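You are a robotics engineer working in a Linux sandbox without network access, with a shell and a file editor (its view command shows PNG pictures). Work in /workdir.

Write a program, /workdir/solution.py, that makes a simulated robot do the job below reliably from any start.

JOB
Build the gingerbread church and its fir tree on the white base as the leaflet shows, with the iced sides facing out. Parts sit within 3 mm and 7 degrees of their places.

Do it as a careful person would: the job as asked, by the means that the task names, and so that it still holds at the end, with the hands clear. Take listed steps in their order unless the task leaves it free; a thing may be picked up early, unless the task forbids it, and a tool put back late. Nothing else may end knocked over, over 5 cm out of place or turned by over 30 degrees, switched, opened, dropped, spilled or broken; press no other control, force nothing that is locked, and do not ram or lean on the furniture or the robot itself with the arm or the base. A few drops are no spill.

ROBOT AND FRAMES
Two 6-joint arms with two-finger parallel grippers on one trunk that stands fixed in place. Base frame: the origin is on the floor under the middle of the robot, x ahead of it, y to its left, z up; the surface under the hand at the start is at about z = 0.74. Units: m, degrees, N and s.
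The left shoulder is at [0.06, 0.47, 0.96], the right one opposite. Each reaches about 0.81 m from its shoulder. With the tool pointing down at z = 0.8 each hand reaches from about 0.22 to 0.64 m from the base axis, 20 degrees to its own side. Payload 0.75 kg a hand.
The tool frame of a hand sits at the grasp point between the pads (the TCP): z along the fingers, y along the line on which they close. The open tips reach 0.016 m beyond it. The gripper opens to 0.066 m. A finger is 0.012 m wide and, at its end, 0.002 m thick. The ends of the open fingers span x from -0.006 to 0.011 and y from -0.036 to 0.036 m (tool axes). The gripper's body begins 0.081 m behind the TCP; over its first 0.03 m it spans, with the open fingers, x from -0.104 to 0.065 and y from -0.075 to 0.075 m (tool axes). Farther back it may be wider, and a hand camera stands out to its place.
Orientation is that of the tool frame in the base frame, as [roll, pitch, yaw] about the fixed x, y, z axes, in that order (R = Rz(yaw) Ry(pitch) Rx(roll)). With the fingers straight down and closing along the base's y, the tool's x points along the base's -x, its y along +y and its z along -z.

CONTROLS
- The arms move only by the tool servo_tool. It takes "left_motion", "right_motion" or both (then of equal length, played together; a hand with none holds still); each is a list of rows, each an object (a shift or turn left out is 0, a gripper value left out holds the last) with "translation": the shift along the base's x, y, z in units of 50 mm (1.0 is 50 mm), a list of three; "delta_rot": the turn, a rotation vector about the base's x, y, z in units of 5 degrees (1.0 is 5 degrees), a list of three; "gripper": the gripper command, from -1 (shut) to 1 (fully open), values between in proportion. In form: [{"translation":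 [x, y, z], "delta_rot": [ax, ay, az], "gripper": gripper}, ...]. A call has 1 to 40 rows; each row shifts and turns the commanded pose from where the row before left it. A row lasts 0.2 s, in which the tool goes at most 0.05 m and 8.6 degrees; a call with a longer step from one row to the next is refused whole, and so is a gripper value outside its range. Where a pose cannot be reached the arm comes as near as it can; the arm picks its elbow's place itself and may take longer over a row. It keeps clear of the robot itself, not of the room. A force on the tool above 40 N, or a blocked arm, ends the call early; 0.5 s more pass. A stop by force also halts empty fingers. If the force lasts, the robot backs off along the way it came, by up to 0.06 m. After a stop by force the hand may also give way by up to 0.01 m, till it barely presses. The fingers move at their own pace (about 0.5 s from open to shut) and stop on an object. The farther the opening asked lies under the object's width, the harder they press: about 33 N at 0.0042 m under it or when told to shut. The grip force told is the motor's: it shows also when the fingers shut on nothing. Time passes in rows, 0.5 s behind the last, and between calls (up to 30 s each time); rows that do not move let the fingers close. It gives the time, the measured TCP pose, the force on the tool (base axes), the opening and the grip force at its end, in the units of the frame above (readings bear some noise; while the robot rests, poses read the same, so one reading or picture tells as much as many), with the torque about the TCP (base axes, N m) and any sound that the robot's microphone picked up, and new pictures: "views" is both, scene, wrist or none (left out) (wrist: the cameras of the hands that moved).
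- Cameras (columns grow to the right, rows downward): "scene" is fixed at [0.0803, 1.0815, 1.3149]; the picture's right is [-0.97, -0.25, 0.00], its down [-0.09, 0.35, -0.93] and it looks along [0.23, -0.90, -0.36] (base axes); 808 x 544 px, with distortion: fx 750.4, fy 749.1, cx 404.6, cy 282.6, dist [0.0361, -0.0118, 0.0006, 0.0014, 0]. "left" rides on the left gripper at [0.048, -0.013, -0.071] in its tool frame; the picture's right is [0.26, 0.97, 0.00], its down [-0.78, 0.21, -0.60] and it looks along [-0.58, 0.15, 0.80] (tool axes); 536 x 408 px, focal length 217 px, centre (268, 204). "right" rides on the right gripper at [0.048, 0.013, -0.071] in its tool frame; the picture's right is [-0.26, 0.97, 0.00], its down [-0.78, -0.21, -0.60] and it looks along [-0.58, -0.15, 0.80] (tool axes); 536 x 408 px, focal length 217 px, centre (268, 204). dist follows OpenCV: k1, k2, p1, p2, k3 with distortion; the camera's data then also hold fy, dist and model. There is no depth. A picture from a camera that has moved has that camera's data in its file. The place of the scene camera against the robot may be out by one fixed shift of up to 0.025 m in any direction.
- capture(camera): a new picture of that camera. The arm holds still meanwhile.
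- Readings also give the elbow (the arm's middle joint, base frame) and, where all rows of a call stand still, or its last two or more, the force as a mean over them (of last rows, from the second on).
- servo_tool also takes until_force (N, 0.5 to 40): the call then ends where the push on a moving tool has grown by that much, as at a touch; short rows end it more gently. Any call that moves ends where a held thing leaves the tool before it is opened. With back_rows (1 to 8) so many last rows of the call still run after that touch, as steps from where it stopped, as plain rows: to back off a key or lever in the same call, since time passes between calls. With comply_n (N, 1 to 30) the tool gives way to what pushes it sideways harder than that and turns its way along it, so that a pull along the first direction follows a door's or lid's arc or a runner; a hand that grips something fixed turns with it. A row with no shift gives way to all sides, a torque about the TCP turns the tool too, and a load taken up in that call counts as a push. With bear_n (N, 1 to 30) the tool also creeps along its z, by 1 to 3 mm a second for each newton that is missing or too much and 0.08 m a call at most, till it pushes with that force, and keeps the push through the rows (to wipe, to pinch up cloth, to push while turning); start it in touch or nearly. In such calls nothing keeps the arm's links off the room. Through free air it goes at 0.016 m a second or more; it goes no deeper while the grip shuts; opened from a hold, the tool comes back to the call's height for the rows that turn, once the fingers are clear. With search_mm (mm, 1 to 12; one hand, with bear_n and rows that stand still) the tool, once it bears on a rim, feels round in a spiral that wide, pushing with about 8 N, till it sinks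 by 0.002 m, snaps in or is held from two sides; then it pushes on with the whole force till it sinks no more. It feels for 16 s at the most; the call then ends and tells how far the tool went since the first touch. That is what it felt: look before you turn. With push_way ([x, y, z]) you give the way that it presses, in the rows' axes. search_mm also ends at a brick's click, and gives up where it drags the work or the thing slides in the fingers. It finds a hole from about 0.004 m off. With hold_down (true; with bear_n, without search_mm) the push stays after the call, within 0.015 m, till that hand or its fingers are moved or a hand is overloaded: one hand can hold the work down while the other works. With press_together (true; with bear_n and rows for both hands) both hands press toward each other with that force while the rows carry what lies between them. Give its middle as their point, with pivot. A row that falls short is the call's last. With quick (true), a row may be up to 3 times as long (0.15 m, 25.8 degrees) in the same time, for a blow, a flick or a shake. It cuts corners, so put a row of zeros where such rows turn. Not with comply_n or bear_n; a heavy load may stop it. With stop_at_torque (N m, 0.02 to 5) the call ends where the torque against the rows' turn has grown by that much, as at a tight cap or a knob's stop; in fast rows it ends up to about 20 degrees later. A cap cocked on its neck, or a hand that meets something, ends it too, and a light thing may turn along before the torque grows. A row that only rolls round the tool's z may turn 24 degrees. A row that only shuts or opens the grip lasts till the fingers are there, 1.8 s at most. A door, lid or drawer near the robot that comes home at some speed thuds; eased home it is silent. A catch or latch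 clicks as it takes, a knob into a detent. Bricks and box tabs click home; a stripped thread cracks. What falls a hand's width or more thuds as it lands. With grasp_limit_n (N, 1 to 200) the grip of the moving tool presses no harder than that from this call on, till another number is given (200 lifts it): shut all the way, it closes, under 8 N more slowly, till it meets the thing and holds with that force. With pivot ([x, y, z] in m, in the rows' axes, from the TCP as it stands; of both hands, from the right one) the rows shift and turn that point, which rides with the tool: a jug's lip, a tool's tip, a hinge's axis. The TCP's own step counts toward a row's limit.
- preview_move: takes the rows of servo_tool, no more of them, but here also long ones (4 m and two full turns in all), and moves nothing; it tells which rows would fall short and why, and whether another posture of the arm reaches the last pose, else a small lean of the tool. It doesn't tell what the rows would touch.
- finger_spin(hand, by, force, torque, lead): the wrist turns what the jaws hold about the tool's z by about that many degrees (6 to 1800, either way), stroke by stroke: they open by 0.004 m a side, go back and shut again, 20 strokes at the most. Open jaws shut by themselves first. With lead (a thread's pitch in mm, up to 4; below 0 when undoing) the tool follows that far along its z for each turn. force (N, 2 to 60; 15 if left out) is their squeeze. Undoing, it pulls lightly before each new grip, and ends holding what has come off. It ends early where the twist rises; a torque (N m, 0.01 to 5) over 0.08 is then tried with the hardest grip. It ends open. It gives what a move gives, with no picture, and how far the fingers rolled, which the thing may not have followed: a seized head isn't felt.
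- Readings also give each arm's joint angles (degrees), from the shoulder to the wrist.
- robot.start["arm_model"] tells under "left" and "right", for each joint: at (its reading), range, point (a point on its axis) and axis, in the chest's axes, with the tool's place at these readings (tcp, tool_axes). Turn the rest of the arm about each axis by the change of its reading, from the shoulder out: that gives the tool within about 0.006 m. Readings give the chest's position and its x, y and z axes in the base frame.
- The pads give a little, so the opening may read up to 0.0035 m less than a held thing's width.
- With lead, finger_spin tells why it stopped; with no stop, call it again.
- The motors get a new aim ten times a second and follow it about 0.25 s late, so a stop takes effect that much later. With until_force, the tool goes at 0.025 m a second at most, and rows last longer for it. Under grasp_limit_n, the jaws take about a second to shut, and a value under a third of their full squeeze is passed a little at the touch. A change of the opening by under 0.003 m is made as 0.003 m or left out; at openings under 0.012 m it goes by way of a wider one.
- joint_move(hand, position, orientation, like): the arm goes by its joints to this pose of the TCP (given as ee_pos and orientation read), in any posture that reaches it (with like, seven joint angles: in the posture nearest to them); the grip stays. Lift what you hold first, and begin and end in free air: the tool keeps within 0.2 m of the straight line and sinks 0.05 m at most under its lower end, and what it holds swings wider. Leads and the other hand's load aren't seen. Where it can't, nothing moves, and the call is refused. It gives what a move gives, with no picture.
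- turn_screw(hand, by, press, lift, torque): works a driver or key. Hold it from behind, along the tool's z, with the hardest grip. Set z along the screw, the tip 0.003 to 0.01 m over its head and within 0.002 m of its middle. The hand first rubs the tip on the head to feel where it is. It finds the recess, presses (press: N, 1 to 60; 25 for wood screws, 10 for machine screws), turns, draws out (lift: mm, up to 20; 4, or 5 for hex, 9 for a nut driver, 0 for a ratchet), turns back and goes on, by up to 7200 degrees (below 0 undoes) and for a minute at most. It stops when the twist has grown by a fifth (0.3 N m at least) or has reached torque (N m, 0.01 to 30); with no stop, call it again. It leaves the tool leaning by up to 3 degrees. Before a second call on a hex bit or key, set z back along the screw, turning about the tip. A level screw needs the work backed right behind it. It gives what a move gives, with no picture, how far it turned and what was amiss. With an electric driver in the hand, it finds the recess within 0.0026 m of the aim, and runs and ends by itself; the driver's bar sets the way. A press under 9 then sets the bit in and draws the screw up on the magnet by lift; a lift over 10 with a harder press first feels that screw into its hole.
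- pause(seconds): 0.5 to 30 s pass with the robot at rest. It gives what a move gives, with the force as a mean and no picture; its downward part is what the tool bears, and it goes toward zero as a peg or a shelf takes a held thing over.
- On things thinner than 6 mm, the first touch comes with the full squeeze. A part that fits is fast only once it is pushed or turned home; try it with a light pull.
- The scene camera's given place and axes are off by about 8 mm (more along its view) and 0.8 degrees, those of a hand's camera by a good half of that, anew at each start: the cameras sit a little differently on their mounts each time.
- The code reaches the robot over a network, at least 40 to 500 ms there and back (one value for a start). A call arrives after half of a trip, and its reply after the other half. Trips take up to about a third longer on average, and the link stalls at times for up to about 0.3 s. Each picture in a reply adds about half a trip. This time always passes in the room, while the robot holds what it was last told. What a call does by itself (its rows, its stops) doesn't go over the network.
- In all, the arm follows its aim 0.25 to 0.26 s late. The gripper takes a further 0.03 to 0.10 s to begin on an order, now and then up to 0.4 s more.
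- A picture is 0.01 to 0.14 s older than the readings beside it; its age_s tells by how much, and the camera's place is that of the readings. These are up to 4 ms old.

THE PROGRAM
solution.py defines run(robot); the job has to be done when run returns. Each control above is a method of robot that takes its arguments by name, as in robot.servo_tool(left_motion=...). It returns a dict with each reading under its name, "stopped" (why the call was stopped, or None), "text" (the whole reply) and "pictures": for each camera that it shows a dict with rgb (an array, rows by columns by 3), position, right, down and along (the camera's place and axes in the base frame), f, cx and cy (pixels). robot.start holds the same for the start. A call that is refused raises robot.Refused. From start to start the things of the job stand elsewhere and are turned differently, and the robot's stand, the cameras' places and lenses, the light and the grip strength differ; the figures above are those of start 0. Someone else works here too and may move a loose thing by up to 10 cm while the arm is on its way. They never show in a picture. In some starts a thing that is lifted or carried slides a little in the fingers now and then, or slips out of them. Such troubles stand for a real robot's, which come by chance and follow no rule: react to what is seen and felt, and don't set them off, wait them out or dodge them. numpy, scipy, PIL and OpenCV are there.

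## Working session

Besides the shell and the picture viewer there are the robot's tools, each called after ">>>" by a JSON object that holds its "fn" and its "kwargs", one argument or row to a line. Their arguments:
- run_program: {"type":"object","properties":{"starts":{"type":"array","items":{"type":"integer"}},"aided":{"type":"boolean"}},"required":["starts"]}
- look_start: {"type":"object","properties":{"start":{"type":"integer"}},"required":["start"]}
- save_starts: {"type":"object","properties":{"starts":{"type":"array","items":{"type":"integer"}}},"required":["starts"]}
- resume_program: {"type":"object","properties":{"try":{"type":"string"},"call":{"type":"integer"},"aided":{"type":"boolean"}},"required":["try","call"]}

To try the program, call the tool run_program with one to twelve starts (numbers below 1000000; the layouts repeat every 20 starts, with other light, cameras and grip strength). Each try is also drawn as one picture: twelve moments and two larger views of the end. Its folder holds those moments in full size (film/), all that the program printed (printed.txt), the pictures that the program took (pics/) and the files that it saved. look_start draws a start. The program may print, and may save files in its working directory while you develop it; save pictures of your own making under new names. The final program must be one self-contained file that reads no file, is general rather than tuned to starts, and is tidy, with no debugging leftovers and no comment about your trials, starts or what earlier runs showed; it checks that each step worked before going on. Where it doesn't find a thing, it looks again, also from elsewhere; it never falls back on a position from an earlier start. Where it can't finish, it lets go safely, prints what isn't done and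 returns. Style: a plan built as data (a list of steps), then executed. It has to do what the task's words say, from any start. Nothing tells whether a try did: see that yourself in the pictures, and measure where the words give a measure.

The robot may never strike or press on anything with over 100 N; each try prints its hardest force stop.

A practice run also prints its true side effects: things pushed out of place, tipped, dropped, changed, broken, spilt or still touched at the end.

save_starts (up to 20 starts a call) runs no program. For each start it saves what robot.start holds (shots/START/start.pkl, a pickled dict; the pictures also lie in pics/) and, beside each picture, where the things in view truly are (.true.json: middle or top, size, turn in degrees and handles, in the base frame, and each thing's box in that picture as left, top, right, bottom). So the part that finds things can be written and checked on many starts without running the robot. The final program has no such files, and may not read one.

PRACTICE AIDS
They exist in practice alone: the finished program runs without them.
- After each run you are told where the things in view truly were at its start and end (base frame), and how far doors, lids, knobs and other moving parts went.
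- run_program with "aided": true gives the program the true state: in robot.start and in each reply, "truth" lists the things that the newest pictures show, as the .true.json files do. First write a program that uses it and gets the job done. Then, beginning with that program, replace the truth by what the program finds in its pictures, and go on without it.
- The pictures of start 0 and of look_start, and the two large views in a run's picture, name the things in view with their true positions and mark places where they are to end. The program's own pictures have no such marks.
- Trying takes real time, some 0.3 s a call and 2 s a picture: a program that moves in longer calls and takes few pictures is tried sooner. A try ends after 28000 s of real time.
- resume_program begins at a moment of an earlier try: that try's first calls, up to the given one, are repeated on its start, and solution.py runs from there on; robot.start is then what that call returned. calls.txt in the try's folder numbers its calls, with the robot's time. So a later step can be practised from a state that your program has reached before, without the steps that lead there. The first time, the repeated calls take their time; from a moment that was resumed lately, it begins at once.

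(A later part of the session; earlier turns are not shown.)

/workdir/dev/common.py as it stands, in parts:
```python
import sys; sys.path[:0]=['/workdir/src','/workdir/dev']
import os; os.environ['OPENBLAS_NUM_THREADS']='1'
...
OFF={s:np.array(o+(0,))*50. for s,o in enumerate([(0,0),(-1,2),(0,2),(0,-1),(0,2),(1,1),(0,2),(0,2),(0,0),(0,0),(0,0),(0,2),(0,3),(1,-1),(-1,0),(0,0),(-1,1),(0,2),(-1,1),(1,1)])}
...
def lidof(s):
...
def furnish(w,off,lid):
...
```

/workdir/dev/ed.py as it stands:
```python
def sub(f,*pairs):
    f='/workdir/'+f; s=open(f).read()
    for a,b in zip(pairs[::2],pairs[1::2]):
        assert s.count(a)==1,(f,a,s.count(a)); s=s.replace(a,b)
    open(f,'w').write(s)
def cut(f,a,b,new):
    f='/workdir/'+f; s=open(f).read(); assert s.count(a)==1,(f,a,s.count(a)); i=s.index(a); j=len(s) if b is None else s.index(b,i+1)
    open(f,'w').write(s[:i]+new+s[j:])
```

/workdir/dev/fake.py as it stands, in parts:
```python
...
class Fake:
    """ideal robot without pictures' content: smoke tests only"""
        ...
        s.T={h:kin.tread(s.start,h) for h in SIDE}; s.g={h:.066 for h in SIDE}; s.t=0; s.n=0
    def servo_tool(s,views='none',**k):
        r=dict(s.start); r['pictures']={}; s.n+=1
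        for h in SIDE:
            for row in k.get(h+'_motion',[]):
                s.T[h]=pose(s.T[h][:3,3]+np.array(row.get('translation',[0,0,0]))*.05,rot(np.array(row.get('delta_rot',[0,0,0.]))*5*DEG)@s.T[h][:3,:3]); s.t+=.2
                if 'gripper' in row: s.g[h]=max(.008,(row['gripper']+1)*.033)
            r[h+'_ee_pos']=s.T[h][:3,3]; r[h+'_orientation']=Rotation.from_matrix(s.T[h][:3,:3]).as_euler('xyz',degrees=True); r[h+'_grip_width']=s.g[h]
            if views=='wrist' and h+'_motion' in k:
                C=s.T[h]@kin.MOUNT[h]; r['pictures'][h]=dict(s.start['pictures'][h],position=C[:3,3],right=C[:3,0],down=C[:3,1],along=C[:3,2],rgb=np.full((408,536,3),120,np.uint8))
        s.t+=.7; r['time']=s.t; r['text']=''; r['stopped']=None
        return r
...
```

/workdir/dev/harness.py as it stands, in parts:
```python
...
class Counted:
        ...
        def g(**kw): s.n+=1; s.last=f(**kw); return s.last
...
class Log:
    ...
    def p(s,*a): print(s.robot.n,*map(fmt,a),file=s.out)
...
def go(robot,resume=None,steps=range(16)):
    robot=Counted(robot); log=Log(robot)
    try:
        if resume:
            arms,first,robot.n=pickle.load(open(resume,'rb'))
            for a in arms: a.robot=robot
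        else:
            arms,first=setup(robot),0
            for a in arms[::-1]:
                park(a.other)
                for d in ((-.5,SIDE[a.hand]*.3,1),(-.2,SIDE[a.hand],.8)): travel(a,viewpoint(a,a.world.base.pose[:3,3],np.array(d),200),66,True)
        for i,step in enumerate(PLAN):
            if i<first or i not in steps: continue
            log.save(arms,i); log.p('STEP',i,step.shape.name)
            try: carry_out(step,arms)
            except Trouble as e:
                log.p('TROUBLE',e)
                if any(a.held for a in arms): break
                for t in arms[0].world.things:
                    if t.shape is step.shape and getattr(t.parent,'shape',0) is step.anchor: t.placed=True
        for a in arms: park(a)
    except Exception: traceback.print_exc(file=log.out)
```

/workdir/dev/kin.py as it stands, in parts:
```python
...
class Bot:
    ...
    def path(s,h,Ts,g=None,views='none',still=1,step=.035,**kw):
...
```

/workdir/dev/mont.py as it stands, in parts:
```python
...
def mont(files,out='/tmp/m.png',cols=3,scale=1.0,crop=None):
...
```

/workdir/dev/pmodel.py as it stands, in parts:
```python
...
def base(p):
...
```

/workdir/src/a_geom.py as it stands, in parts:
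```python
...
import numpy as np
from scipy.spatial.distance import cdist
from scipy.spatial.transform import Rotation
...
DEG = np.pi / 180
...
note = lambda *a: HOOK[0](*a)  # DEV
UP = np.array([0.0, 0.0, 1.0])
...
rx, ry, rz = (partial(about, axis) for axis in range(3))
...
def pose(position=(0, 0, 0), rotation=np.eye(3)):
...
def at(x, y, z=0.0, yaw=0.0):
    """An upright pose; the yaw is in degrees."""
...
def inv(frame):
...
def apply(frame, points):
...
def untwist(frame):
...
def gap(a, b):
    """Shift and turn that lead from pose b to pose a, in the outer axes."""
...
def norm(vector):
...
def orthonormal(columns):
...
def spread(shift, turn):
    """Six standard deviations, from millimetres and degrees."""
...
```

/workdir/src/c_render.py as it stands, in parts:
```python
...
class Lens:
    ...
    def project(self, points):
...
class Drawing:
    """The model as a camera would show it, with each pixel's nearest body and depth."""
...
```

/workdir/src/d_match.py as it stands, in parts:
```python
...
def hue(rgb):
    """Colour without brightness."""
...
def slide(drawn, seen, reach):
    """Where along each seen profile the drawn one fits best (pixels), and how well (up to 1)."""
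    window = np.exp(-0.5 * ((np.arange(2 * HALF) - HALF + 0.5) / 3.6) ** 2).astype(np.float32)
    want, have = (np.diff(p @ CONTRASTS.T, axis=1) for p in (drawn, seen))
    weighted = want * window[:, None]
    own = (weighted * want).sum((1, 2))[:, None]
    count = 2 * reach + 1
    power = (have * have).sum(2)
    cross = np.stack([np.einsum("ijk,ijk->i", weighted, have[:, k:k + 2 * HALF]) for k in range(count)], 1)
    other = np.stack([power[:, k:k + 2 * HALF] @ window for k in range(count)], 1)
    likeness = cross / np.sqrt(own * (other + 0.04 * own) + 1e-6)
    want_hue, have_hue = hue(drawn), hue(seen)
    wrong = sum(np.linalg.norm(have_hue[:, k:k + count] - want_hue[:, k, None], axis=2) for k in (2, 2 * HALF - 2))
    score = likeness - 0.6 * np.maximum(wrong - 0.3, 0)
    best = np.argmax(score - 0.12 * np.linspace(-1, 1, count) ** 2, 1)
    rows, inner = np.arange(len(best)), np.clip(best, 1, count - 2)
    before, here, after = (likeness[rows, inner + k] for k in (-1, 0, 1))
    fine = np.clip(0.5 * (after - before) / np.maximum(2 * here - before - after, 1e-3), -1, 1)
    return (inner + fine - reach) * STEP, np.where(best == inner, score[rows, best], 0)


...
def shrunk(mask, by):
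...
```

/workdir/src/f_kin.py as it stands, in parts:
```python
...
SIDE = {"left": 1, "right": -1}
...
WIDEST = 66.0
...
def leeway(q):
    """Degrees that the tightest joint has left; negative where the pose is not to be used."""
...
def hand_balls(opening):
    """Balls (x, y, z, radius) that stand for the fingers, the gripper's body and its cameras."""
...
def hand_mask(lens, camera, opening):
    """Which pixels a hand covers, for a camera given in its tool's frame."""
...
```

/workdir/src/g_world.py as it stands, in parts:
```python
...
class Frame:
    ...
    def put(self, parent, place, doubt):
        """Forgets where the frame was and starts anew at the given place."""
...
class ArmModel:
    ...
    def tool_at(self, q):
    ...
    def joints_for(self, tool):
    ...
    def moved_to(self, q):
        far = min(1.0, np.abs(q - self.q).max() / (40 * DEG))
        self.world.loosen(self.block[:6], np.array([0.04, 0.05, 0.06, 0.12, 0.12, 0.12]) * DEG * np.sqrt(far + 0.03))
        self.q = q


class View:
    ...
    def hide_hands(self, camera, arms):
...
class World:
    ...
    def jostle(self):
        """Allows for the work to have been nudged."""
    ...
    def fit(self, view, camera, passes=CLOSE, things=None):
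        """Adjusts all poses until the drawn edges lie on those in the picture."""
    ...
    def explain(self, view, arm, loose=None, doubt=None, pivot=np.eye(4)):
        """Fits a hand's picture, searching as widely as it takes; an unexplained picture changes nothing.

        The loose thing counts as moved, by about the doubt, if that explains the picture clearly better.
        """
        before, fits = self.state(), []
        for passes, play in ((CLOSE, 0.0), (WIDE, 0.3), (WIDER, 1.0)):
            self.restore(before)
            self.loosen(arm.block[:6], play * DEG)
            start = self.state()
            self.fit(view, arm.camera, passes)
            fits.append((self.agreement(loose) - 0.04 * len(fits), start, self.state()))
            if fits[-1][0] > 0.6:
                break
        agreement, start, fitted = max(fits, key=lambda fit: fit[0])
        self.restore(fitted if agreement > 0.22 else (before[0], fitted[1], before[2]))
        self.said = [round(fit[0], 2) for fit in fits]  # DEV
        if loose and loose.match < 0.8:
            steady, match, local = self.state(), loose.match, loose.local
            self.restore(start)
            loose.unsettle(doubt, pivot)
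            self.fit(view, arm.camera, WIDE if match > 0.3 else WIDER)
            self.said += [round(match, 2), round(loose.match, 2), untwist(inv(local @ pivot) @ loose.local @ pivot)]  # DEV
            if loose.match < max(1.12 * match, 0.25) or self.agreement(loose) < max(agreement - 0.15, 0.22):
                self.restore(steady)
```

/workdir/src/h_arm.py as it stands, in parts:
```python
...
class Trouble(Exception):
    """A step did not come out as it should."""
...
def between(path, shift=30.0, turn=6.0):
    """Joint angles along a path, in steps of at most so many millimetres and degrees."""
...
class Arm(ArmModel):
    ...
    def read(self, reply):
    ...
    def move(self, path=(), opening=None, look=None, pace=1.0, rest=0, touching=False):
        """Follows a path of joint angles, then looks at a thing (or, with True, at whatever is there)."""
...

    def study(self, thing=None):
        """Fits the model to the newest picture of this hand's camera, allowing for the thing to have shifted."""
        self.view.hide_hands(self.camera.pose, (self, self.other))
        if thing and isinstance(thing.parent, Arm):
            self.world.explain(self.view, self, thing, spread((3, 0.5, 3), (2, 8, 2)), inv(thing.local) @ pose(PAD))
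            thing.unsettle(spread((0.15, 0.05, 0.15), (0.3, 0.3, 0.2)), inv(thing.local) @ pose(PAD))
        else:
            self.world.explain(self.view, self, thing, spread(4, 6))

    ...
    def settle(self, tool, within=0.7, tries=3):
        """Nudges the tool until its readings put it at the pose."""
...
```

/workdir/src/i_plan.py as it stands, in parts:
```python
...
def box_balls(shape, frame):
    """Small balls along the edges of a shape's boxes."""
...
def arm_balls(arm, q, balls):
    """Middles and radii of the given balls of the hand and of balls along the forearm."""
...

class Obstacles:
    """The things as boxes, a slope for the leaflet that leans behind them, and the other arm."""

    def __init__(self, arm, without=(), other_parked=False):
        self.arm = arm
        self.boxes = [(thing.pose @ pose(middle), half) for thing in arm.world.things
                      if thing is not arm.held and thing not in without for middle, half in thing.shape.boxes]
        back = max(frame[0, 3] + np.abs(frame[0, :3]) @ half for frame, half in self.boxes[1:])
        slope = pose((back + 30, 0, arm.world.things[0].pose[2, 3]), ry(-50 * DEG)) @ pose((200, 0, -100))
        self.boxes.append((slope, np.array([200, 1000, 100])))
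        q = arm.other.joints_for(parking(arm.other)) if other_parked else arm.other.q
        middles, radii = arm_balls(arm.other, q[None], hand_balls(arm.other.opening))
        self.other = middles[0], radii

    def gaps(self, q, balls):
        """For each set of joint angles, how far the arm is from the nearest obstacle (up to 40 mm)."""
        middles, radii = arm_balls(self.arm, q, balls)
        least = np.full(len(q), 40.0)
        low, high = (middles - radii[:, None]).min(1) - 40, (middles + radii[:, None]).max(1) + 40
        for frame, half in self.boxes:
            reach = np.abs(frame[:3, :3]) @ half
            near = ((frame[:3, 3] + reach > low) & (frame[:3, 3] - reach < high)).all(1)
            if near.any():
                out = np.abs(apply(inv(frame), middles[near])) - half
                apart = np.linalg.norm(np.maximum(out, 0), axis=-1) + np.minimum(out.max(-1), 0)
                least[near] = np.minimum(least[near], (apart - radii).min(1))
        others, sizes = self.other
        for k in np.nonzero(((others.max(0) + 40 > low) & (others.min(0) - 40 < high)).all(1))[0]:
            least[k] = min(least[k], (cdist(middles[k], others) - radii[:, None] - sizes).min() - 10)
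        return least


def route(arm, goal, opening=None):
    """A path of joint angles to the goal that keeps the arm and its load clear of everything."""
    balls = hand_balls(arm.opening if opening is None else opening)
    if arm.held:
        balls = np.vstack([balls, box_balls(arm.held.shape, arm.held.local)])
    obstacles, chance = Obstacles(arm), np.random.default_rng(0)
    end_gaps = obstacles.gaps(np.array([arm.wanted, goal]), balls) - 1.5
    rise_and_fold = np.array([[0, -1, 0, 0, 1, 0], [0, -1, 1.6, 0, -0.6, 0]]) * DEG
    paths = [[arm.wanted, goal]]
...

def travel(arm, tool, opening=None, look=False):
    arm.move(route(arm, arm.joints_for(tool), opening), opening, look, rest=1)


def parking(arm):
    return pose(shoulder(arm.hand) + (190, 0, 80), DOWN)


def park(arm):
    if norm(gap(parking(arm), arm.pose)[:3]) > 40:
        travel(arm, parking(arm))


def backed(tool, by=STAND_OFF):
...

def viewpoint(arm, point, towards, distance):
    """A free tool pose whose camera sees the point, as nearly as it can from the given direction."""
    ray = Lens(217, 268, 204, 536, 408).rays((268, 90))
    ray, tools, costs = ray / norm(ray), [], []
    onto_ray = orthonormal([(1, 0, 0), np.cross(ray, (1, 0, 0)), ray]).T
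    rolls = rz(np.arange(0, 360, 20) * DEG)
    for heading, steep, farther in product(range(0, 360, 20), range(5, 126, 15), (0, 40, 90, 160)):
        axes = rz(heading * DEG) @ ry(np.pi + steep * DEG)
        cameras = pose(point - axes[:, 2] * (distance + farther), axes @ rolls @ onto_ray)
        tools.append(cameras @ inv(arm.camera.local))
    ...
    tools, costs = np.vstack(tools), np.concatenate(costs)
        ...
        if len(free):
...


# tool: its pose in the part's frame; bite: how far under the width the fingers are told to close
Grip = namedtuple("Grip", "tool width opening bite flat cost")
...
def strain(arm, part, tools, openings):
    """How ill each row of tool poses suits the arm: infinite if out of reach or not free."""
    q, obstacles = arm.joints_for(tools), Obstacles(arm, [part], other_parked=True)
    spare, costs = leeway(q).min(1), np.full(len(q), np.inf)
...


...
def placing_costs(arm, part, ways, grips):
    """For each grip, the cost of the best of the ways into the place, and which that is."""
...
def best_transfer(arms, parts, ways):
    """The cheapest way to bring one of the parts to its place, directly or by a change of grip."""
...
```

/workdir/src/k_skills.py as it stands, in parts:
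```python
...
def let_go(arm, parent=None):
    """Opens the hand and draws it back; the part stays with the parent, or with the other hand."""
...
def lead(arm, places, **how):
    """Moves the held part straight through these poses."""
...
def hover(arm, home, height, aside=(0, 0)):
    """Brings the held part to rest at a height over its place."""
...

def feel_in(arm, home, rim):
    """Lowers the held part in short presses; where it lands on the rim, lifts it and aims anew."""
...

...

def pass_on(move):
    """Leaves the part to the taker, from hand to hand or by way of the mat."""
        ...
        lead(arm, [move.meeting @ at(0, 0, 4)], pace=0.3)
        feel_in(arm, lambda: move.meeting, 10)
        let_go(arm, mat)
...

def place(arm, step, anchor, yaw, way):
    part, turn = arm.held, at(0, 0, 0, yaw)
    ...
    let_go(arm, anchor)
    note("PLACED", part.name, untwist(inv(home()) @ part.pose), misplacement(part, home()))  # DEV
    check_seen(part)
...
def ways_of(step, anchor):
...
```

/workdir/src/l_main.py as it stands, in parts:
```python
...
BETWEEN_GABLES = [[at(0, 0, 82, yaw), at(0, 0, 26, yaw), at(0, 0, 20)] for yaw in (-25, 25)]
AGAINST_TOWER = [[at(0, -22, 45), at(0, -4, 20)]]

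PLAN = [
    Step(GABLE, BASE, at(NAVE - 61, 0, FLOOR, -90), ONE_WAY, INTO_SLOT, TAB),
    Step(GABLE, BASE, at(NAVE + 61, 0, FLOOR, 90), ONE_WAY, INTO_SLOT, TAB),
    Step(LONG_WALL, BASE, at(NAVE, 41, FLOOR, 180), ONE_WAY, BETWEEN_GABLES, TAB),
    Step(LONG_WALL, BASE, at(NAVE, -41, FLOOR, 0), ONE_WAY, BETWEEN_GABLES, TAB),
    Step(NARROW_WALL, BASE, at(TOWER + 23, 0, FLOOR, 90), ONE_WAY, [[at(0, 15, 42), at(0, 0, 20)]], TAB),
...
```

```bash
cd /workdir; cat > /tmp/e3.py <<'EOF'
import sys; sys.path.insert(0,'/workdir/dev')
from ed import *
sub('src/d_match.py','''    want_hue, have_hue = hue(drawn), hue(seen)
''','''    want_hue, have_hue = hue(drawn), hue(seen)
    dough = np.minimum(want_hue[:, 2, :1], want_hue[:, -3, :1]) > 0.35  # on both sides: either may be the lighter
    likeness = np.where(dough, np.maximum(likeness, -0.9 * likeness), likeness)
''')
sub('src/g_world.py','''            if fits[-1][0] > 0.6:''','''            if max(fit[0] for fit in fits) > 0.7 - 0.15 * len(fits):''',
'[0.04, 0.05, 0.06, 0.12, 0.12, 0.12]','[0.06, 0.07, 0.09, 0.25, 0.25, 0.25]','np.sqrt(far + 0.03)','np.sqrt(far + 0.02)')
cut('src/i_plan.py','class Obstacles','def route(','''class Obstacles:
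    """The things as boxes, a slope for the leaflet that leans behind them, and the other arm at its poses."""

    def __init__(self, arm, without=(), other_at=None):
        self.arm, other = arm, arm.other
        self.boxes = [(thing.pose @ pose(middle), half) for thing in arm.world.things
                      if thing is not arm.held and thing not in without for middle, half in thing.shape.boxes]
        back = max(frame[0, 3] + np.abs(frame[0, :3]) @ half for frame, half in self.boxes[1:])
        slope = pose((back + 30, 0, arm.world.things[0].pose[2, 3]), ry(-50 * DEG)) @ pose((200, 0, -100))
        self.boxes.append((slope, np.array([200, 1000, 100])))
        q = other.q[None] if other_at is None else other.joints_for(np.array(other_at))
        middles, radii = arm_balls(other, q, hand_balls(other.opening))
        self.other = np.vstack(middles), np.tile(radii, len(q))

    def from_other(self, q, balls):
        """For each set of joint angles, how far the arm is from the other one (up to 40 mm)."""
        (middles, radii), (others, sizes) = arm_balls(self.arm, q, balls), self.other
        least = np.full(len(q), 40.0)
        near = (others.max(0) + 120 > middles.min(1)) & (others.min(0) - 120 < middles.max(1))
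        for k in np.nonzero(near.all(1))[0]:
            least[k] = min(least[k], (cdist(middles[k], others) - radii[:, None] - sizes).min() - 10)
        return least

    def gaps(self, q, balls):
        """For each set of joint angles, how far the arm is from the nearest obstacle (up to 40 mm)."""
        middles, radii = arm_balls(self.arm, q, balls)
        least = self.from_other(q, balls)
        low, high = (middles - radii[:, None]).min(1) - 40, (middles + radii[:, None]).max(1) + 40
        for frame, half in self.boxes:
            reach = np.abs(frame[:3, :3]) @ half
            near = ((frame[:3, 3] + reach > low) & (frame[:3, 3] - reach < high)).all(1)
            if near.any():
                out = np.abs(apply(inv(frame), middles[near])) - half
                apart = np.linalg.norm(np.maximum(out, 0), axis=-1) + np.minimum(out.max(-1), 0)
                least[near] = np.minimum(least[near], (apart - radii).min(1))
        return least

    def hidden(self, eyes, points):
        """For each place of a camera, the share of the points that it cannot see."""
        rays = eyes[:, None] - points
        rays /= np.linalg.norm(rays, axis=-1, keepdims=True)
        samples = (points + np.arange(10, 140, 7)[:, None, None, None] * rays).reshape(-1, 3)
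        blocked = KDTree(self.other[0]).query(samples, distance_upper_bound=12)[0] < 12
        for frame, half in self.boxes:
            if norm(frame[:3, 3] - points.mean(0)) < 170:
                blocked |= (np.abs(apply(inv(frame), samples)) < half).all(1)
        return blocked.reshape(-1, *rays.shape[:2]).any(0).mean(1)


''')
cut('src/i_plan.py','def travel(','def parking(','''def travel(arm, tool, opening=None, look=None):
    """Goes to a pose by a free way; an empty other arm that is in that way makes room first."""
    goal = arm.joints_for(tool)
    passing = Obstacles(arm).from_other(between([arm.wanted, goal], 40, 20), hand_balls(WIDEST))
    if not arm.other.held and passing.min() < (40 if arm.held else 25):
        park(arm.other)
    arm.move(route(arm, goal, opening), opening, look)


''')
sub('src/i_plan.py','        travel(arm, parking(arm))','        arm.move(route(arm, arm.joints_for(parking(arm))))','other_parked=True','other_at=[parking(arm.other)]')
cut('src/i_plan.py','def viewpoint(','# tool: its pose','''def viewpoint(arm, points, towards, distance, other_at=None):
    """A free tool pose whose camera sees the points, as nearly as it can from one of the given directions."""
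    lens, middle, towards = arm.view.lens, points.mean(0), np.array(towards, float)
    ray = lens.rays((lens.width / 2, 0.25 * lens.height))
    onto_ray = orthonormal([(1, 0, 0), np.cross(ray, (1, 0, 0)) / norm(ray), ray / norm(ray)]).T
    turns = rz(np.arange(0, 360, 20) * DEG)
    axes = (turns[:, None] @ ry(np.pi + np.arange(5, 96, 13) * DEG)).reshape(-1, 1, 3, 3)
    cameras = np.vstack([pose(middle - axes[..., 2] * (distance + farther), axes @ turns @ onto_ray)
                         for farther in (0, 35, 75, 125, 190)])
    q = arm.joints_for(cameras @ inv(arm.camera.local))
    effort = np.where(leeway(q) > 5, 0.3 * np.abs(q - arm.q).max(-1) + 0.3 * cameras[..., 2, 1], np.inf)
    rolls = np.arange(len(q)), effort.argmin(1)
    cameras, q, costs = np.r_[[arm.camera.pose], cameras[rolls]], np.r_[[arm.q], q[rolls]], np.r_[-0.4, effort[rolls]]
    spots = lens.project(apply(inv(arm.camera.pose), points)) / (lens.width, lens.height)
    costs[0] += 4 * np.mean((np.abs(spots - (0.5, 0.23)) > (0.45, 0.21)).any(1))
    sights = cameras[:, :3, 3] - middle
    costs += 2 * np.sqrt(2 * cdist(sights, towards, "cosine").min(1)) + np.abs(np.linalg.norm(sights, axis=1) - distance) / 70
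    some = np.argsort(costs)[:min(200, np.isfinite(costs).sum())]
    obstacles = Obstacles(arm, [arm.other.held], other_at)
    some = some[obstacles.gaps(q[some], hand_balls(WIDEST)) > 28]
    if not len(some):
        return None
    return arm.tool_at(q[some[np.argmin(costs[some] + 4 * obstacles.hidden(cameras[some, :3, 3], points))]])


''')
sub('src/a_geom.py','from scipy.spatial.distance','from scipy.spatial import KDTree\nfrom scipy.spatial.distance')
sub('src/h_arm.py','    def study(self','''    def look(self, thing=None):
        self.read(self.robot.capture(camera=self.hand))
        self.study(thing)

    def study(self''',
'''        self.view.hide_hands(self.camera.pose, (self, self.other))
''','''        self.other.read(self.reply)
        self.view.hide_hands(self.camera.pose, (self, self.other))
''')
cut('src/k_skills.py','def feel_in(','def pass_on(','''def feel_in(arm, home, rim, eyes):
    """Lowers the held part in short presses; where it lands on the rim, lifts it and aims anew."""
    part, chance = arm.held, np.random.default_rng(0)
    firm = 6.5 + 0.9 * arm.grip.bite  # newtons felt plus millimetres of lag that mean it goes no deeper

    def height():
        return (inv(home()) @ part.pose)[2, 3]

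    top = rim
    for misses in range(24):
        aside = chance.uniform(-1, 1, 2) * min(0.1 * misses, 1.5)
        hover(arm, home, top + 3, aside)
        aim = top - 3.5
        while True:
            lead(arm, [home() @ at(*aside, aim)], pace=0.06, touching=True)
            note("peck", misses, aside, untwist(inv(home()) @ part.pose), aim, arm.force, arm.squeeze)  # DEV
            if arm.force[2] + height() - aim > firm or height() - aim > 7 or height() < 0.5:
                break
            aim = min(aim - 1.5, max(height() - (3.5 if height() > rim - 5 else 7), -2.5))
        arm.world.jostle()
        if height() < max(rim - 4, 3.5) or misses % 3 == 1:
            eyes[-1].look(part)
            note("seen", untwist(inv(home()) @ part.pose))  # DEV
            if height() < 2 + 0.3 * min(misses, 0.8 * rim):
                return
        top = height()
    raise Trouble(f"the {part.name} does not go into its place")


''')
sub('src/k_skills.py','lambda: move.meeting, 10)','lambda: move.meeting, 4, [arm])')
cut('src/k_skills.py','def place(','    note("PLACED"','''def watch(arm, part, stops):
    """Has the free arm look from the side at a part that the other will lead through these poses."""
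    outline = box_balls(part.shape, stops[-2])[:, :3]
    lower = outline[outline[:, 2] < outline[:, 2].min() + 50]
    sides = [stops[-1][:3, :3] @ (0.55 * x, y, 0) + 0.65 * UP for x, y in product((-1, 1), repeat=2)]
    tool = viewpoint(arm, lower[::len(lower) // 14 + 1], sides, 150,
                     [*(stops @ inv(part.local)), backed(stops[-1] @ inv(part.local))])
    if tool is None:
        park(arm)
        return []
    if norm(gap(tool, arm.pose)) > 1:
        travel(arm, tool, WIDEST, look=part)
    else:
        arm.look(part)
    return [arm]


def place(arm, step, anchor, yaw, way):
    part, turn = arm.held, at(0, 0, 0, yaw)

    def home():
        return anchor.pose @ step.place @ turn

    first, *way = [inv(turn) @ stop @ turn for stop in way]
    travel(arm, home() @ first @ inv(part.local), look=part)
    eyes = [arm] + watch(arm.other, part, home() @ [first, *way, np.eye(4)])
    for stops, eye in zip([[first, way[0]], way[1:]], eyes[::-1] * 2):
        if stops:
            lead(arm, home() @ stops, pace=0.35)
            eye.look(part)
    note("above", untwist(inv(home()) @ part.pose))  # DEV
    if step.rim:
        feel_in(arm, lambda: home() @ pose(rotation=way[-1][:3, :3]), step.rim, eyes)
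    else:
        arm.settle(home() @ way[-1] @ inv(part.local), 1.0)
    let_go(arm, anchor)
''')
sub('src/l_main.py','at(0, -4, 20)]','pose((0, -4, 20), rx(1.2 * DEG))]')
sub('dev/harness.py','viewpoint(a,a.world.base.pose[:3,3],np.array(d),200)','viewpoint(a,a.world.base.pose[None,:3,3],[d],200)')
sub('dev/fake.py',"    def servo_tool(","    def capture(s,camera): return s.servo_tool('wrist',**{camera+'_motion':[]})\n    def servo_tool(")
EOF
python3 /tmp/e3.py; grep -n "capture" -r dev/*.py | head; grep -n capture runs/*/calls.txt | head -3
cat > dev/t29.py <<'EOF'
from harness import *
from fake import Fake
ims=[]
for s in map(int,sys.argv[1:]):
    f=Fake(s); w=World(); A=[Arm(f,w,h) for h in SIDE]; furnish(w,OFF[s],lidof(s)); A[0].other,A[1].other=A[::-1]; w.mat.extent=np.array([[241,-505],[569,389]])+OFF[s][:2]
    Arm.study=lambda *a:None
    for st in PLAN:
        an=next(t for t in w.things if t.shape is st.anchor); P=[t for t in w.things if t.shape is st.shape and not t.placed]; W=ways_of(st,an)
        m=best_transfer(A,P,W); p=m.part; a,g=(m.taker,m.second) if m.taker else (m.arm,m.grip)
        W=W[placing_costs(a,p,W,[g])[1][0]]; t1=f.t
        travel(m.arm,backed(p.pose@m.grip.tool),26); travel(a,W[0]@g.tool,8); p.put(a,W[0],spread(1,1)); a.held=p
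        t0=time.time(); t2=f.t; e=watch(a.other,p,W); t0=time.time()-t0; t3=f.t; a.held=None; a.move([a.joints_for(W[-2]@g.tool)])
        o=a.other; print(p.name,a.hand,len(e),'%.1fs cpu, travel %.1f watch %.1f'%(t0,t2-t1,t3-t2),o.camera.pose[:3,3]-W[-1][:3,3])
        d=Drawing(o.view.lens,o.camera.pose,[(t.shape.mesh,t.pose) for t in w.things]).rgb.astype(np.uint8); o.view.hide_hands(o.camera.pose,A); d[o.view.hidden]=30; ims.append(cv2.resize(d,None,fx=.7,fy=.7))
        a.move([a.joints_for(backed(W[-1]@g.tool))]); p.put(an,an.pose@st.place,spread(1,1)); p.placed=True
mont(ims,cols=4)
EOF
cd dev; python3 t29.py 0
```

```text
dev/fake.py:9:    def capture(s,camera): return s.servo_tool('wrist',**{camera+'_motion':[]})
runs/003_start0/calls.txt:14:14 18.6 s capture
gable wall right 1 0.1s cpu, travel 15.7 watch 7.1 [-178.3662  145.6664  177.2119]
gable wall right 1 0.1s cpu, travel 12.2 watch 1.9 [-113.6506  200.5453  182.3246]
long wall right 1 0.1s cpu, travel 11.0 watch 3.7 [-190.5332   -2.7621  153.7855]
long wall right 1 0.1s cpu, travel 5.2 watch 1.7 [-189.1127    3.0206  168.2347]
narrow tower wall left 1 0.1s cpu, travel 22.6 watch 4.7 [117.4788 -98.0834 186.2749]
narrow tower wall left 1 0.1s cpu, travel 12.2 watch 0.7 [ 117.4788 -144.0834  186.2749]
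wide tower wall left 1 0.1s cpu, travel 10.8 watch 0.7 [  91.4788 -121.0834  186.2749]
wide tower wall left 1 1.8s cpu, travel 5.2 watch 11.6 [-150.4629  -53.2177  135.5165]
roof right 1 0.1s cpu, travel 13.3 watch 7.1 [-148.4443   -0.8377  106.9537]
roof right 1 0.1s cpu, travel 12.3 watch 3.9 [ 67.2909 133.6286 168.5725]
peppermint stick right 1 0.6s cpu, travel 9.8 watch 8.1 [-177.7928   55.5456  149.2595]
tower lid right 1 0.1s cpu, travel 18.8 watch 4.1 [ 60.0117 107.1167  94.8691]
fir tree foot left 1 0.1s cpu, travel 15.7 watch 5.1 [-127.1692 -223.7658  133.1228]
spire foot left 1 0.1s cpu, travel 12.2 watch 0.7 [-172.1692 -161.7658    5.6228]
fir tree top left 1 0.1s cpu, travel 10.2 watch 1.7 [-103.202  -186.6091  166.7819]
spire top left 1 0.1s cpu, travel 7.6 watch 2.5 [ -68.8106 -119.7448  144.1638]
```

View /tmp/m.png

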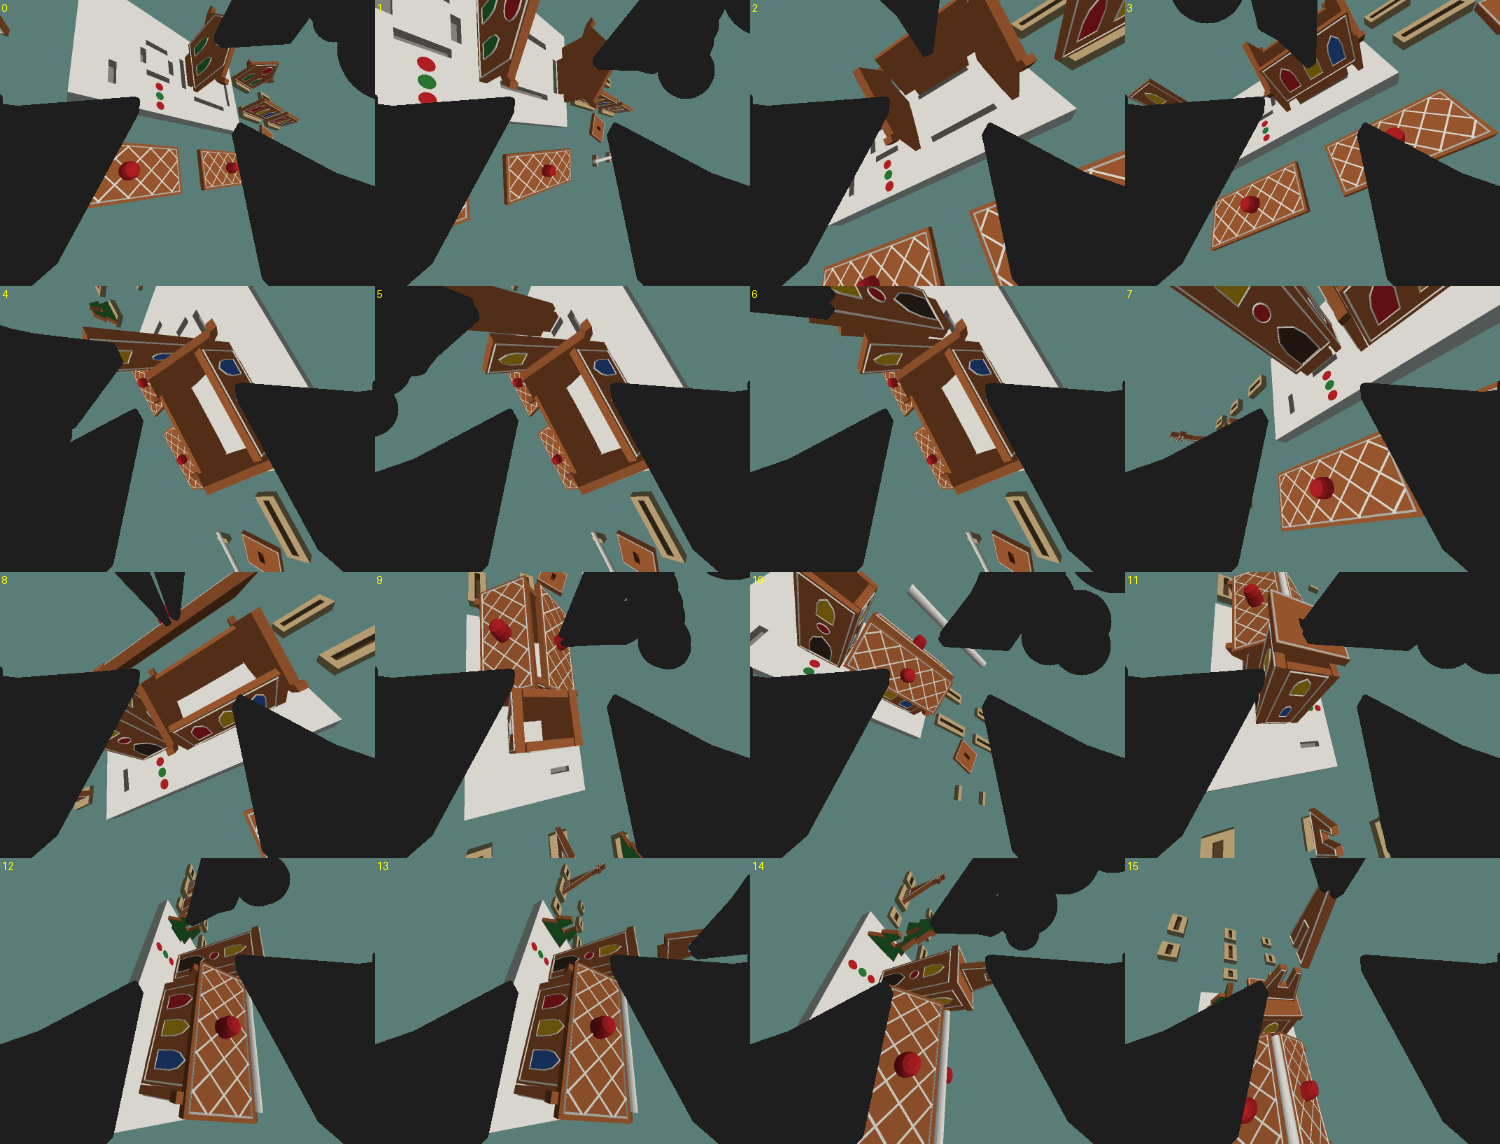

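```bash
cd /workdir; cat > /tmp/e4.py <<'EOF'
import sys; sys.path.insert(0,'/workdir/dev')
from ed import *
cut('src/i_plan.py','    spots = lens.project(apply(inv(arm.camera.pose)','    sights =','''    u, v = np.clip(lens.project(apply(inv(arm.camera.pose), points)), 0, (lens.width - 1, lens.height - 1)).astype(int).T
    costs[0] += 6 * np.mean(~shrunk(hand_mask(lens, arm.camera.local, arm.opening) == 0, 22)[v, u])
''')
sub('src/i_plan.py','np.r_[-0.4, effort','np.r_[-0.25, effort')
sub('src/k_skills.py','''    if norm(gap(tool, arm.pose)) > 1:
        travel(arm, tool, WIDEST, look=part)
    else:
        arm.look(part)
''','''    if norm(gap(tool, arm.pose)) > 1:
        travel(arm, tool, WIDEST)
''')
EOF
python3 /tmp/e4.py; cd dev; python3 t29.py 13 12 1 | awk '{print}' | cut -c1-110
```

```text
gable wall right 1 0.1s cpu, travel 15.9 watch 4.1 [-115.2652  197.9881  175.8292]
gable wall right 1 0.1s cpu, travel 12.2 watch 1.9 [-115.5166  199.418   181.9105]
long wall right 1 0.1s cpu, travel 11.0 watch 9.6 [-144.5639   52.456   191.3772]
long wall right 1 0.1s cpu, travel 12.3 watch 6.5 [-218.9138   80.0393  171.7187]
narrow tower wall right 1 0.2s cpu, travel 9.8 watch 5.9 [-118.35    198.6757  185.8028]
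narrow tower wall right 1 0.2s cpu, travel 7.6 watch 2.9 [-93.8191 165.9956 233.9213]
wide tower wall right 1 0.4s cpu, travel 15.9 watch 4.5 [-172.9667   64.828   158.6426]
wide tower wall left 1 0.2s cpu, travel 12.3 watch 6.3 [-126.0941  -40.6719  159.6117]
roof right 1 0.1s cpu, travel 13.3 watch 6.5 [-168.9712   63.7815  128.936 ]
roof right 1 0.2s cpu, travel 11.5 watch 6.7 [-173.7908  136.2804   84.9918]
peppermint stick right 1 0.1s cpu, travel 9.8 watch 2.1 [-160.9378   52.7814   89.5796]
tower lid right 1 0.1s cpu, travel 16.9 watch 4.3 [ 26.3141 135.623   63.9067]
fir tree foot left 1 0.1s cpu, travel 14.5 watch 3.7 [ -35.429  -224.6496  188.9492]
spire foot right 1 0.1s cpu, travel 15.9 watch 4.3 [ 20.6292 136.4145  79.8822]
fir tree top left 1 0.1s cpu, travel 18.5 watch 7.3 [-134.2652 -114.9305  132.4445]
spire top left 1 0.1s cpu, travel 8.4 watch 2.1 [-107.4685  -89.3105  148.6551]
gable wall left 1 0.2s cpu, travel 6.8 watch 5.7 [ -28.5328 -152.1317  195.6216]
gable wall left 1 0.1s cpu, travel 11.2 watch 2.7 [  85.4435 -148.6866   98.2316]
long wall left 1 0.8s cpu, travel 8.0 watch 6.3 [-157.7353   -0.4582  196.292 ]
long wall right 1 0.6s cpu, travel 11.3 watch 6.7 [-219.3127  -78.1809  171.9375]
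narrow tower wall left 1 0.1s cpu, travel 21.5 watch 6.1 [-181.1672  -64.94    232.971 ]
narrow tower wall left 1 0.1s cpu, travel 12.2 watch 2.1 [-140.7797 -124.5796  155.5116]
wide tower wall left 1 0.1s cpu, travel 9.6 watch 1.9 [-213.8298  -77.3044  188.2483]
wide tower wall left 1 0.1s cpu, travel 8.2 watch 1.7 [-123.0691  -44.2326  170.5051]
roof left 1 0.1s cpu, travel 15.9 watch 6.5 [-179.6923    4.2919  131.2954]
roof left 1 0.1s cpu, travel 12.3 watch 3.9 [  54.2904 -107.388   141.0026]
peppermint stick right 1 0.7s cpu, travel 15.9 watch 6.7 [-165.3466  -69.8502   81.7773]
tower lid left 1 0.5s cpu, travel 10.0 watch 7.7 [-127.6083  -50.1233   72.2187]
fir tree foot left 1 0.1s cpu, travel 14.7 watch 4.1 [ -31.0316 -186.8258  245.8828]
spire foot left 1 0.1s cpu, travel 7.8 watch 1.9 [  32.3453 -154.3654  140.4462]
fir tree top left 1 0.9s cpu, travel 10.2 watch 10.4 [-148.0169  -58.129   178.6686]
spire top left 1 0.1s cpu, travel 13.6 watch 2.1 [-95.7052 -89.8447 180.6015]
gable wall right 1 0.1s cpu, travel 15.9 watch 3.5 [ 96.7434 163.068  223.5414]
gable wall right 1 0.2s cpu, travel 8.0 watch 3.5 [-115.1812  199.      182.6204]
long wall right 1 0.5s cpu, travel 14.0 watch 8.5 [-215.8615   76.0549  181.9368]
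long wall right 1 0.1s cpu, travel 8.8 watch 2.7 [-177.1592  -61.8639  154.6847]
narrow tower wall left 1 0.4s cpu, travel 22.2 watch 6.7 [-192.4661    0.9516  147.8037]
narrow tower wall left 1 0.1s cpu, travel 7.8 watch 2.3 [-116.5303 -102.9133  207.6994]
wide tower wall left 1 0.1s cpu, travel 14.0 watch 0.0 [-142.5303  -79.9133  207.6994]
wide tower wall left 1 0.6s cpu, travel 11.1 watch 7.1 [-127.0629  -41.9781  157.9637]
roof right 1 0.1s cpu, travel 13.9 watch 6.1 [-167.7271   63.023   132.1669]
roof left 1 0.1s cpu, travel 15.7 watch 3.7 [ 48.8274 -48.9834 135.2597]
peppermint stick right 1 0.1s cpu, travel 18.5 watch 6.5 [-178.2016   52.1968  143.3511]
tower lid left 1 0.5s cpu, travel 8.0 watch 6.9 [-109.0561  -88.4371   75.4803]
fir tree foot left 1 0.1s cpu, travel 15.5 watch 7.7 [-126.9012 -221.8122  133.9031]
spire foot left 1 1.4s cpu, travel 12.2 watch 10.0 [  68.1705 -110.074   119.5641]
fir tree top left 1 2.1s cpu, travel 9.8 watch 10.0 [-120.6019  -48.1859  158.58  ]
spire top left 1 0.1s cpu, travel 13.4 watch 2.9 [-114.5215  -99.202   103.7175]
```

>>> {"fn": "run_program", "kwargs": {
  "starts": [20,13],
  "aided": true
}}

```text
start 20: the program ran to its end; ended at 64 s after 16 calls; force stops 0; side effects: church gable right is still touched; church gable right does not stay where it was left; picture: runs/014_start20/film.png
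truly, at the start (base frame, m): gingerbread gable wall middle [0.53, -0.27, 0.802], turned -90.0 degrees; gingerbread gable wall middle [0.53, -0.415, 0.802], turned -90.0 degrees; gingerbread long wall middle [0.44, -0.285, 0.785], turned -90.0 degrees; gingerbread long wall middle [0.44, -0.425, 0.785], turned -90.0 degrees; gingerbread narrow tower wall middle [0.53, 0.34, 0.813], turned -90.0 degrees; gingerbread narrow tower wall middle [0.53, 0.255, 0.813], turned -90.0 degrees; gingerbread wide tower wall middle [0.53, 0.165, 0.813], turned -90.0 degrees; gingerbread wide tower wall middle [0.425, 0.325, 0.813], turned -90.0 degrees; gingerbread spire foot middle [0.425, 0.17, 0.779], turned -90.0 degrees; gingerbread spire top middle [0.425, 0.245, 0.804], turned -90.0 degrees; gingerbread fir tree foot middle [0.315, 0.21, 0.777], turned -90.0 degrees; gingerbread fir tree top middle [0.315, 0.31, 0.787], turned -90.0 degrees; gingerbread roof middle [0.3, -0.15, 0.762], turned -90.0 degrees; gingerbread roof middle [0.3, 0.04, 0.762], turned -90.0 degrees; peppermint stick middle [0.295, -0.38, 0.763], turned -90.0 degrees; gingerbread tower lid middle [0.38, -0.345, 0.757], turned 160.0 degrees
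truly, at the end (base frame, m): gingerbread gable wall middle [0.53, -0.27, 0.802], turned -90.0 degrees; gingerbread gable wall middle [0.459, -0.046, 0.83], turned -180.0 degrees; gingerbread long wall middle [0.44, -0.285, 0.785], turned -90.0 degrees; gingerbread long wall middle [0.44, -0.425, 0.785], turned -90.0 degrees; gingerbread narrow tower wall middle [0.53, 0.34, 0.813], turned -90.0 degrees; gingerbread narrow tower wall middle [0.53, 0.255, 0.813], turned -90.0 degrees; gingerbread wide tower wall middle [0.53, 0.165, 0.813], turned -90.0 degrees; gingerbread wide tower wall middle [0.425, 0.325, 0.813], turned -90.0 degrees; gingerbread spire foot middle [0.425, 0.17, 0.779], turned -90.0 degrees; gingerbread spire top middle [0.425, 0.245, 0.804], turned -90.0 degrees; gingerbread fir tree foot middle [0.315, 0.21, 0.777], turned -90.0 degrees; gingerbread fir tree top middle [0.315, 0.31, 0.787], turned -90.0 degrees; gingerbread roof middle [0.3, -0.15, 0.762], turned -90.0 degrees; gingerbread roof middle [0.3, 0.04, 0.762], turned -90.0 degrees; gingerbread tower lid middle [0.38, -0.345, 0.757], turned 160.0 degrees; slotted church base middle [0.46, -0.05, 0.759], turned -90.0 degrees

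start 13: the program ran to its end; ended at 59 s after 18 calls; force stops 0; side effects: church gable right is still touched; church gable right does not stay where it was left; picture: runs/014_start13/film.png
truly, at the start (base frame, m): gingerbread gable wall middle [0.58, -0.32, 0.802], turned -90.0 degrees; gingerbread gable wall middle [0.58, -0.465, 0.802], turned -90.0 degrees; gingerbread long wall middle [0.49, -0.335, 0.785], turned -90.0 degrees; gingerbread long wall middle [0.49, -0.475, 0.785], turned -90.0 degrees; gingerbread narrow tower wall middle [0.58, 0.29, 0.813], turned -90.0 degrees; gingerbread narrow tower wall middle [0.58, 0.205, 0.813], turned -90.0 degrees; gingerbread wide tower wall middle [0.58, 0.115, 0.813], turned -90.0 degrees; gingerbread wide tower wall middle [0.475, 0.275, 0.813], turned -90.0 degrees; gingerbread spire foot middle [0.475, 0.12, 0.779], turned -90.0 degrees; gingerbread spire top middle [0.475, 0.195, 0.804], turned -90.0 degrees; gingerbread fir tree foot middle [0.365, 0.16, 0.777], turned -90.0 degrees; gingerbread fir tree top middle [0.365, 0.26, 0.787], turned -90.0 degrees; gingerbread roof middle [0.35, -0.2, 0.762], turned -90.0 degrees; gingerbread roof middle [0.35, -0.01, 0.762], turned -90.0 degrees; peppermint stick middle [0.345, -0.43, 0.763], turned -90.0 degrees; gingerbread tower lid middle [0.408, -0.449, 0.757], turned 142.0 degrees
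truly, at the end (base frame, m): gingerbread gable wall middle [0.58, -0.32, 0.802], turned -90.0 degrees; gingerbread gable wall middle [0.509, -0.098, 0.831], turned -179.0 degrees; gingerbread long wall middle [0.49, -0.335, 0.785], turned -90.0 degrees; gingerbread long wall middle [0.49, -0.475, 0.785], turned -90.0 degrees; gingerbread narrow tower wall middle [0.58, 0.29, 0.813], turned -90.0 degrees; gingerbread narrow tower wall middle [0.58, 0.205, 0.813], turned -90.0 degrees; gingerbread wide tower wall middle [0.58, 0.115, 0.813], turned -90.0 degrees; gingerbread wide tower wall middle [0.475, 0.275, 0.813], turned -90.0 degrees; gingerbread spire foot middle [0.475, 0.12, 0.779], turned -90.0 degrees; gingerbread spire top middle [0.475, 0.195, 0.804], turned -90.0 degrees; gingerbread fir tree foot middle [0.365, 0.16, 0.777], turned -90.0 degrees; gingerbread fir tree top middle [0.365, 0.26, 0.787], turned -90.0 degrees; gingerbread roof middle [0.35, -0.2, 0.762], turned -90.0 degrees; gingerbread roof middle [0.35, -0.01, 0.762], turned -90.0 degrees; peppermint stick middle [0.345, -0.43, 0.763], turned -90.0 degrees; gingerbread tower lid middle [0.408, -0.449, 0.757], turned 142.0 degrees
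```

```bash
cd /workdir; cat > dev/s.sh <<'EOF'
for d in /workdir/runs/$1_*; do echo $d; grep -E "PLACED|TROUBLE|STOP|Error|transfer.*->|EVENT" $d/out.txt | cut -c1-170; tail -2 $d/out.txt; done
EOF
bash dev/s.sh 014
```

```text
/workdir/runs/014_start13
KeyError: 'left_grip_width'
                   ~~~~~^^^^^^^^^^^^^^^^^^^^^^^^^^^
KeyError: 'left_grip_width'
/workdir/runs/014_start20
KeyError: 'left_grip_width'
                   ~~~~~^^^^^^^^^^^^^^^^^^^^^^^^^^^
KeyError: 'left_grip_width'
```

```bash
cd /workdir; cat > /tmp/e4.py <<'EOF'
import sys; sys.path.insert(0,'/workdir/dev')
from ed import *
sub('src/h_arm.py','''        self.read(self.robot.capture(camera=self.hand))
        self.study(thing)
''','''        self.move(look=thing, touching=True)
''','def look(self, thing=None)','def look(self, thing=True)')
EOF
python3 /tmp/e4.py
```

```text
(no output)
```

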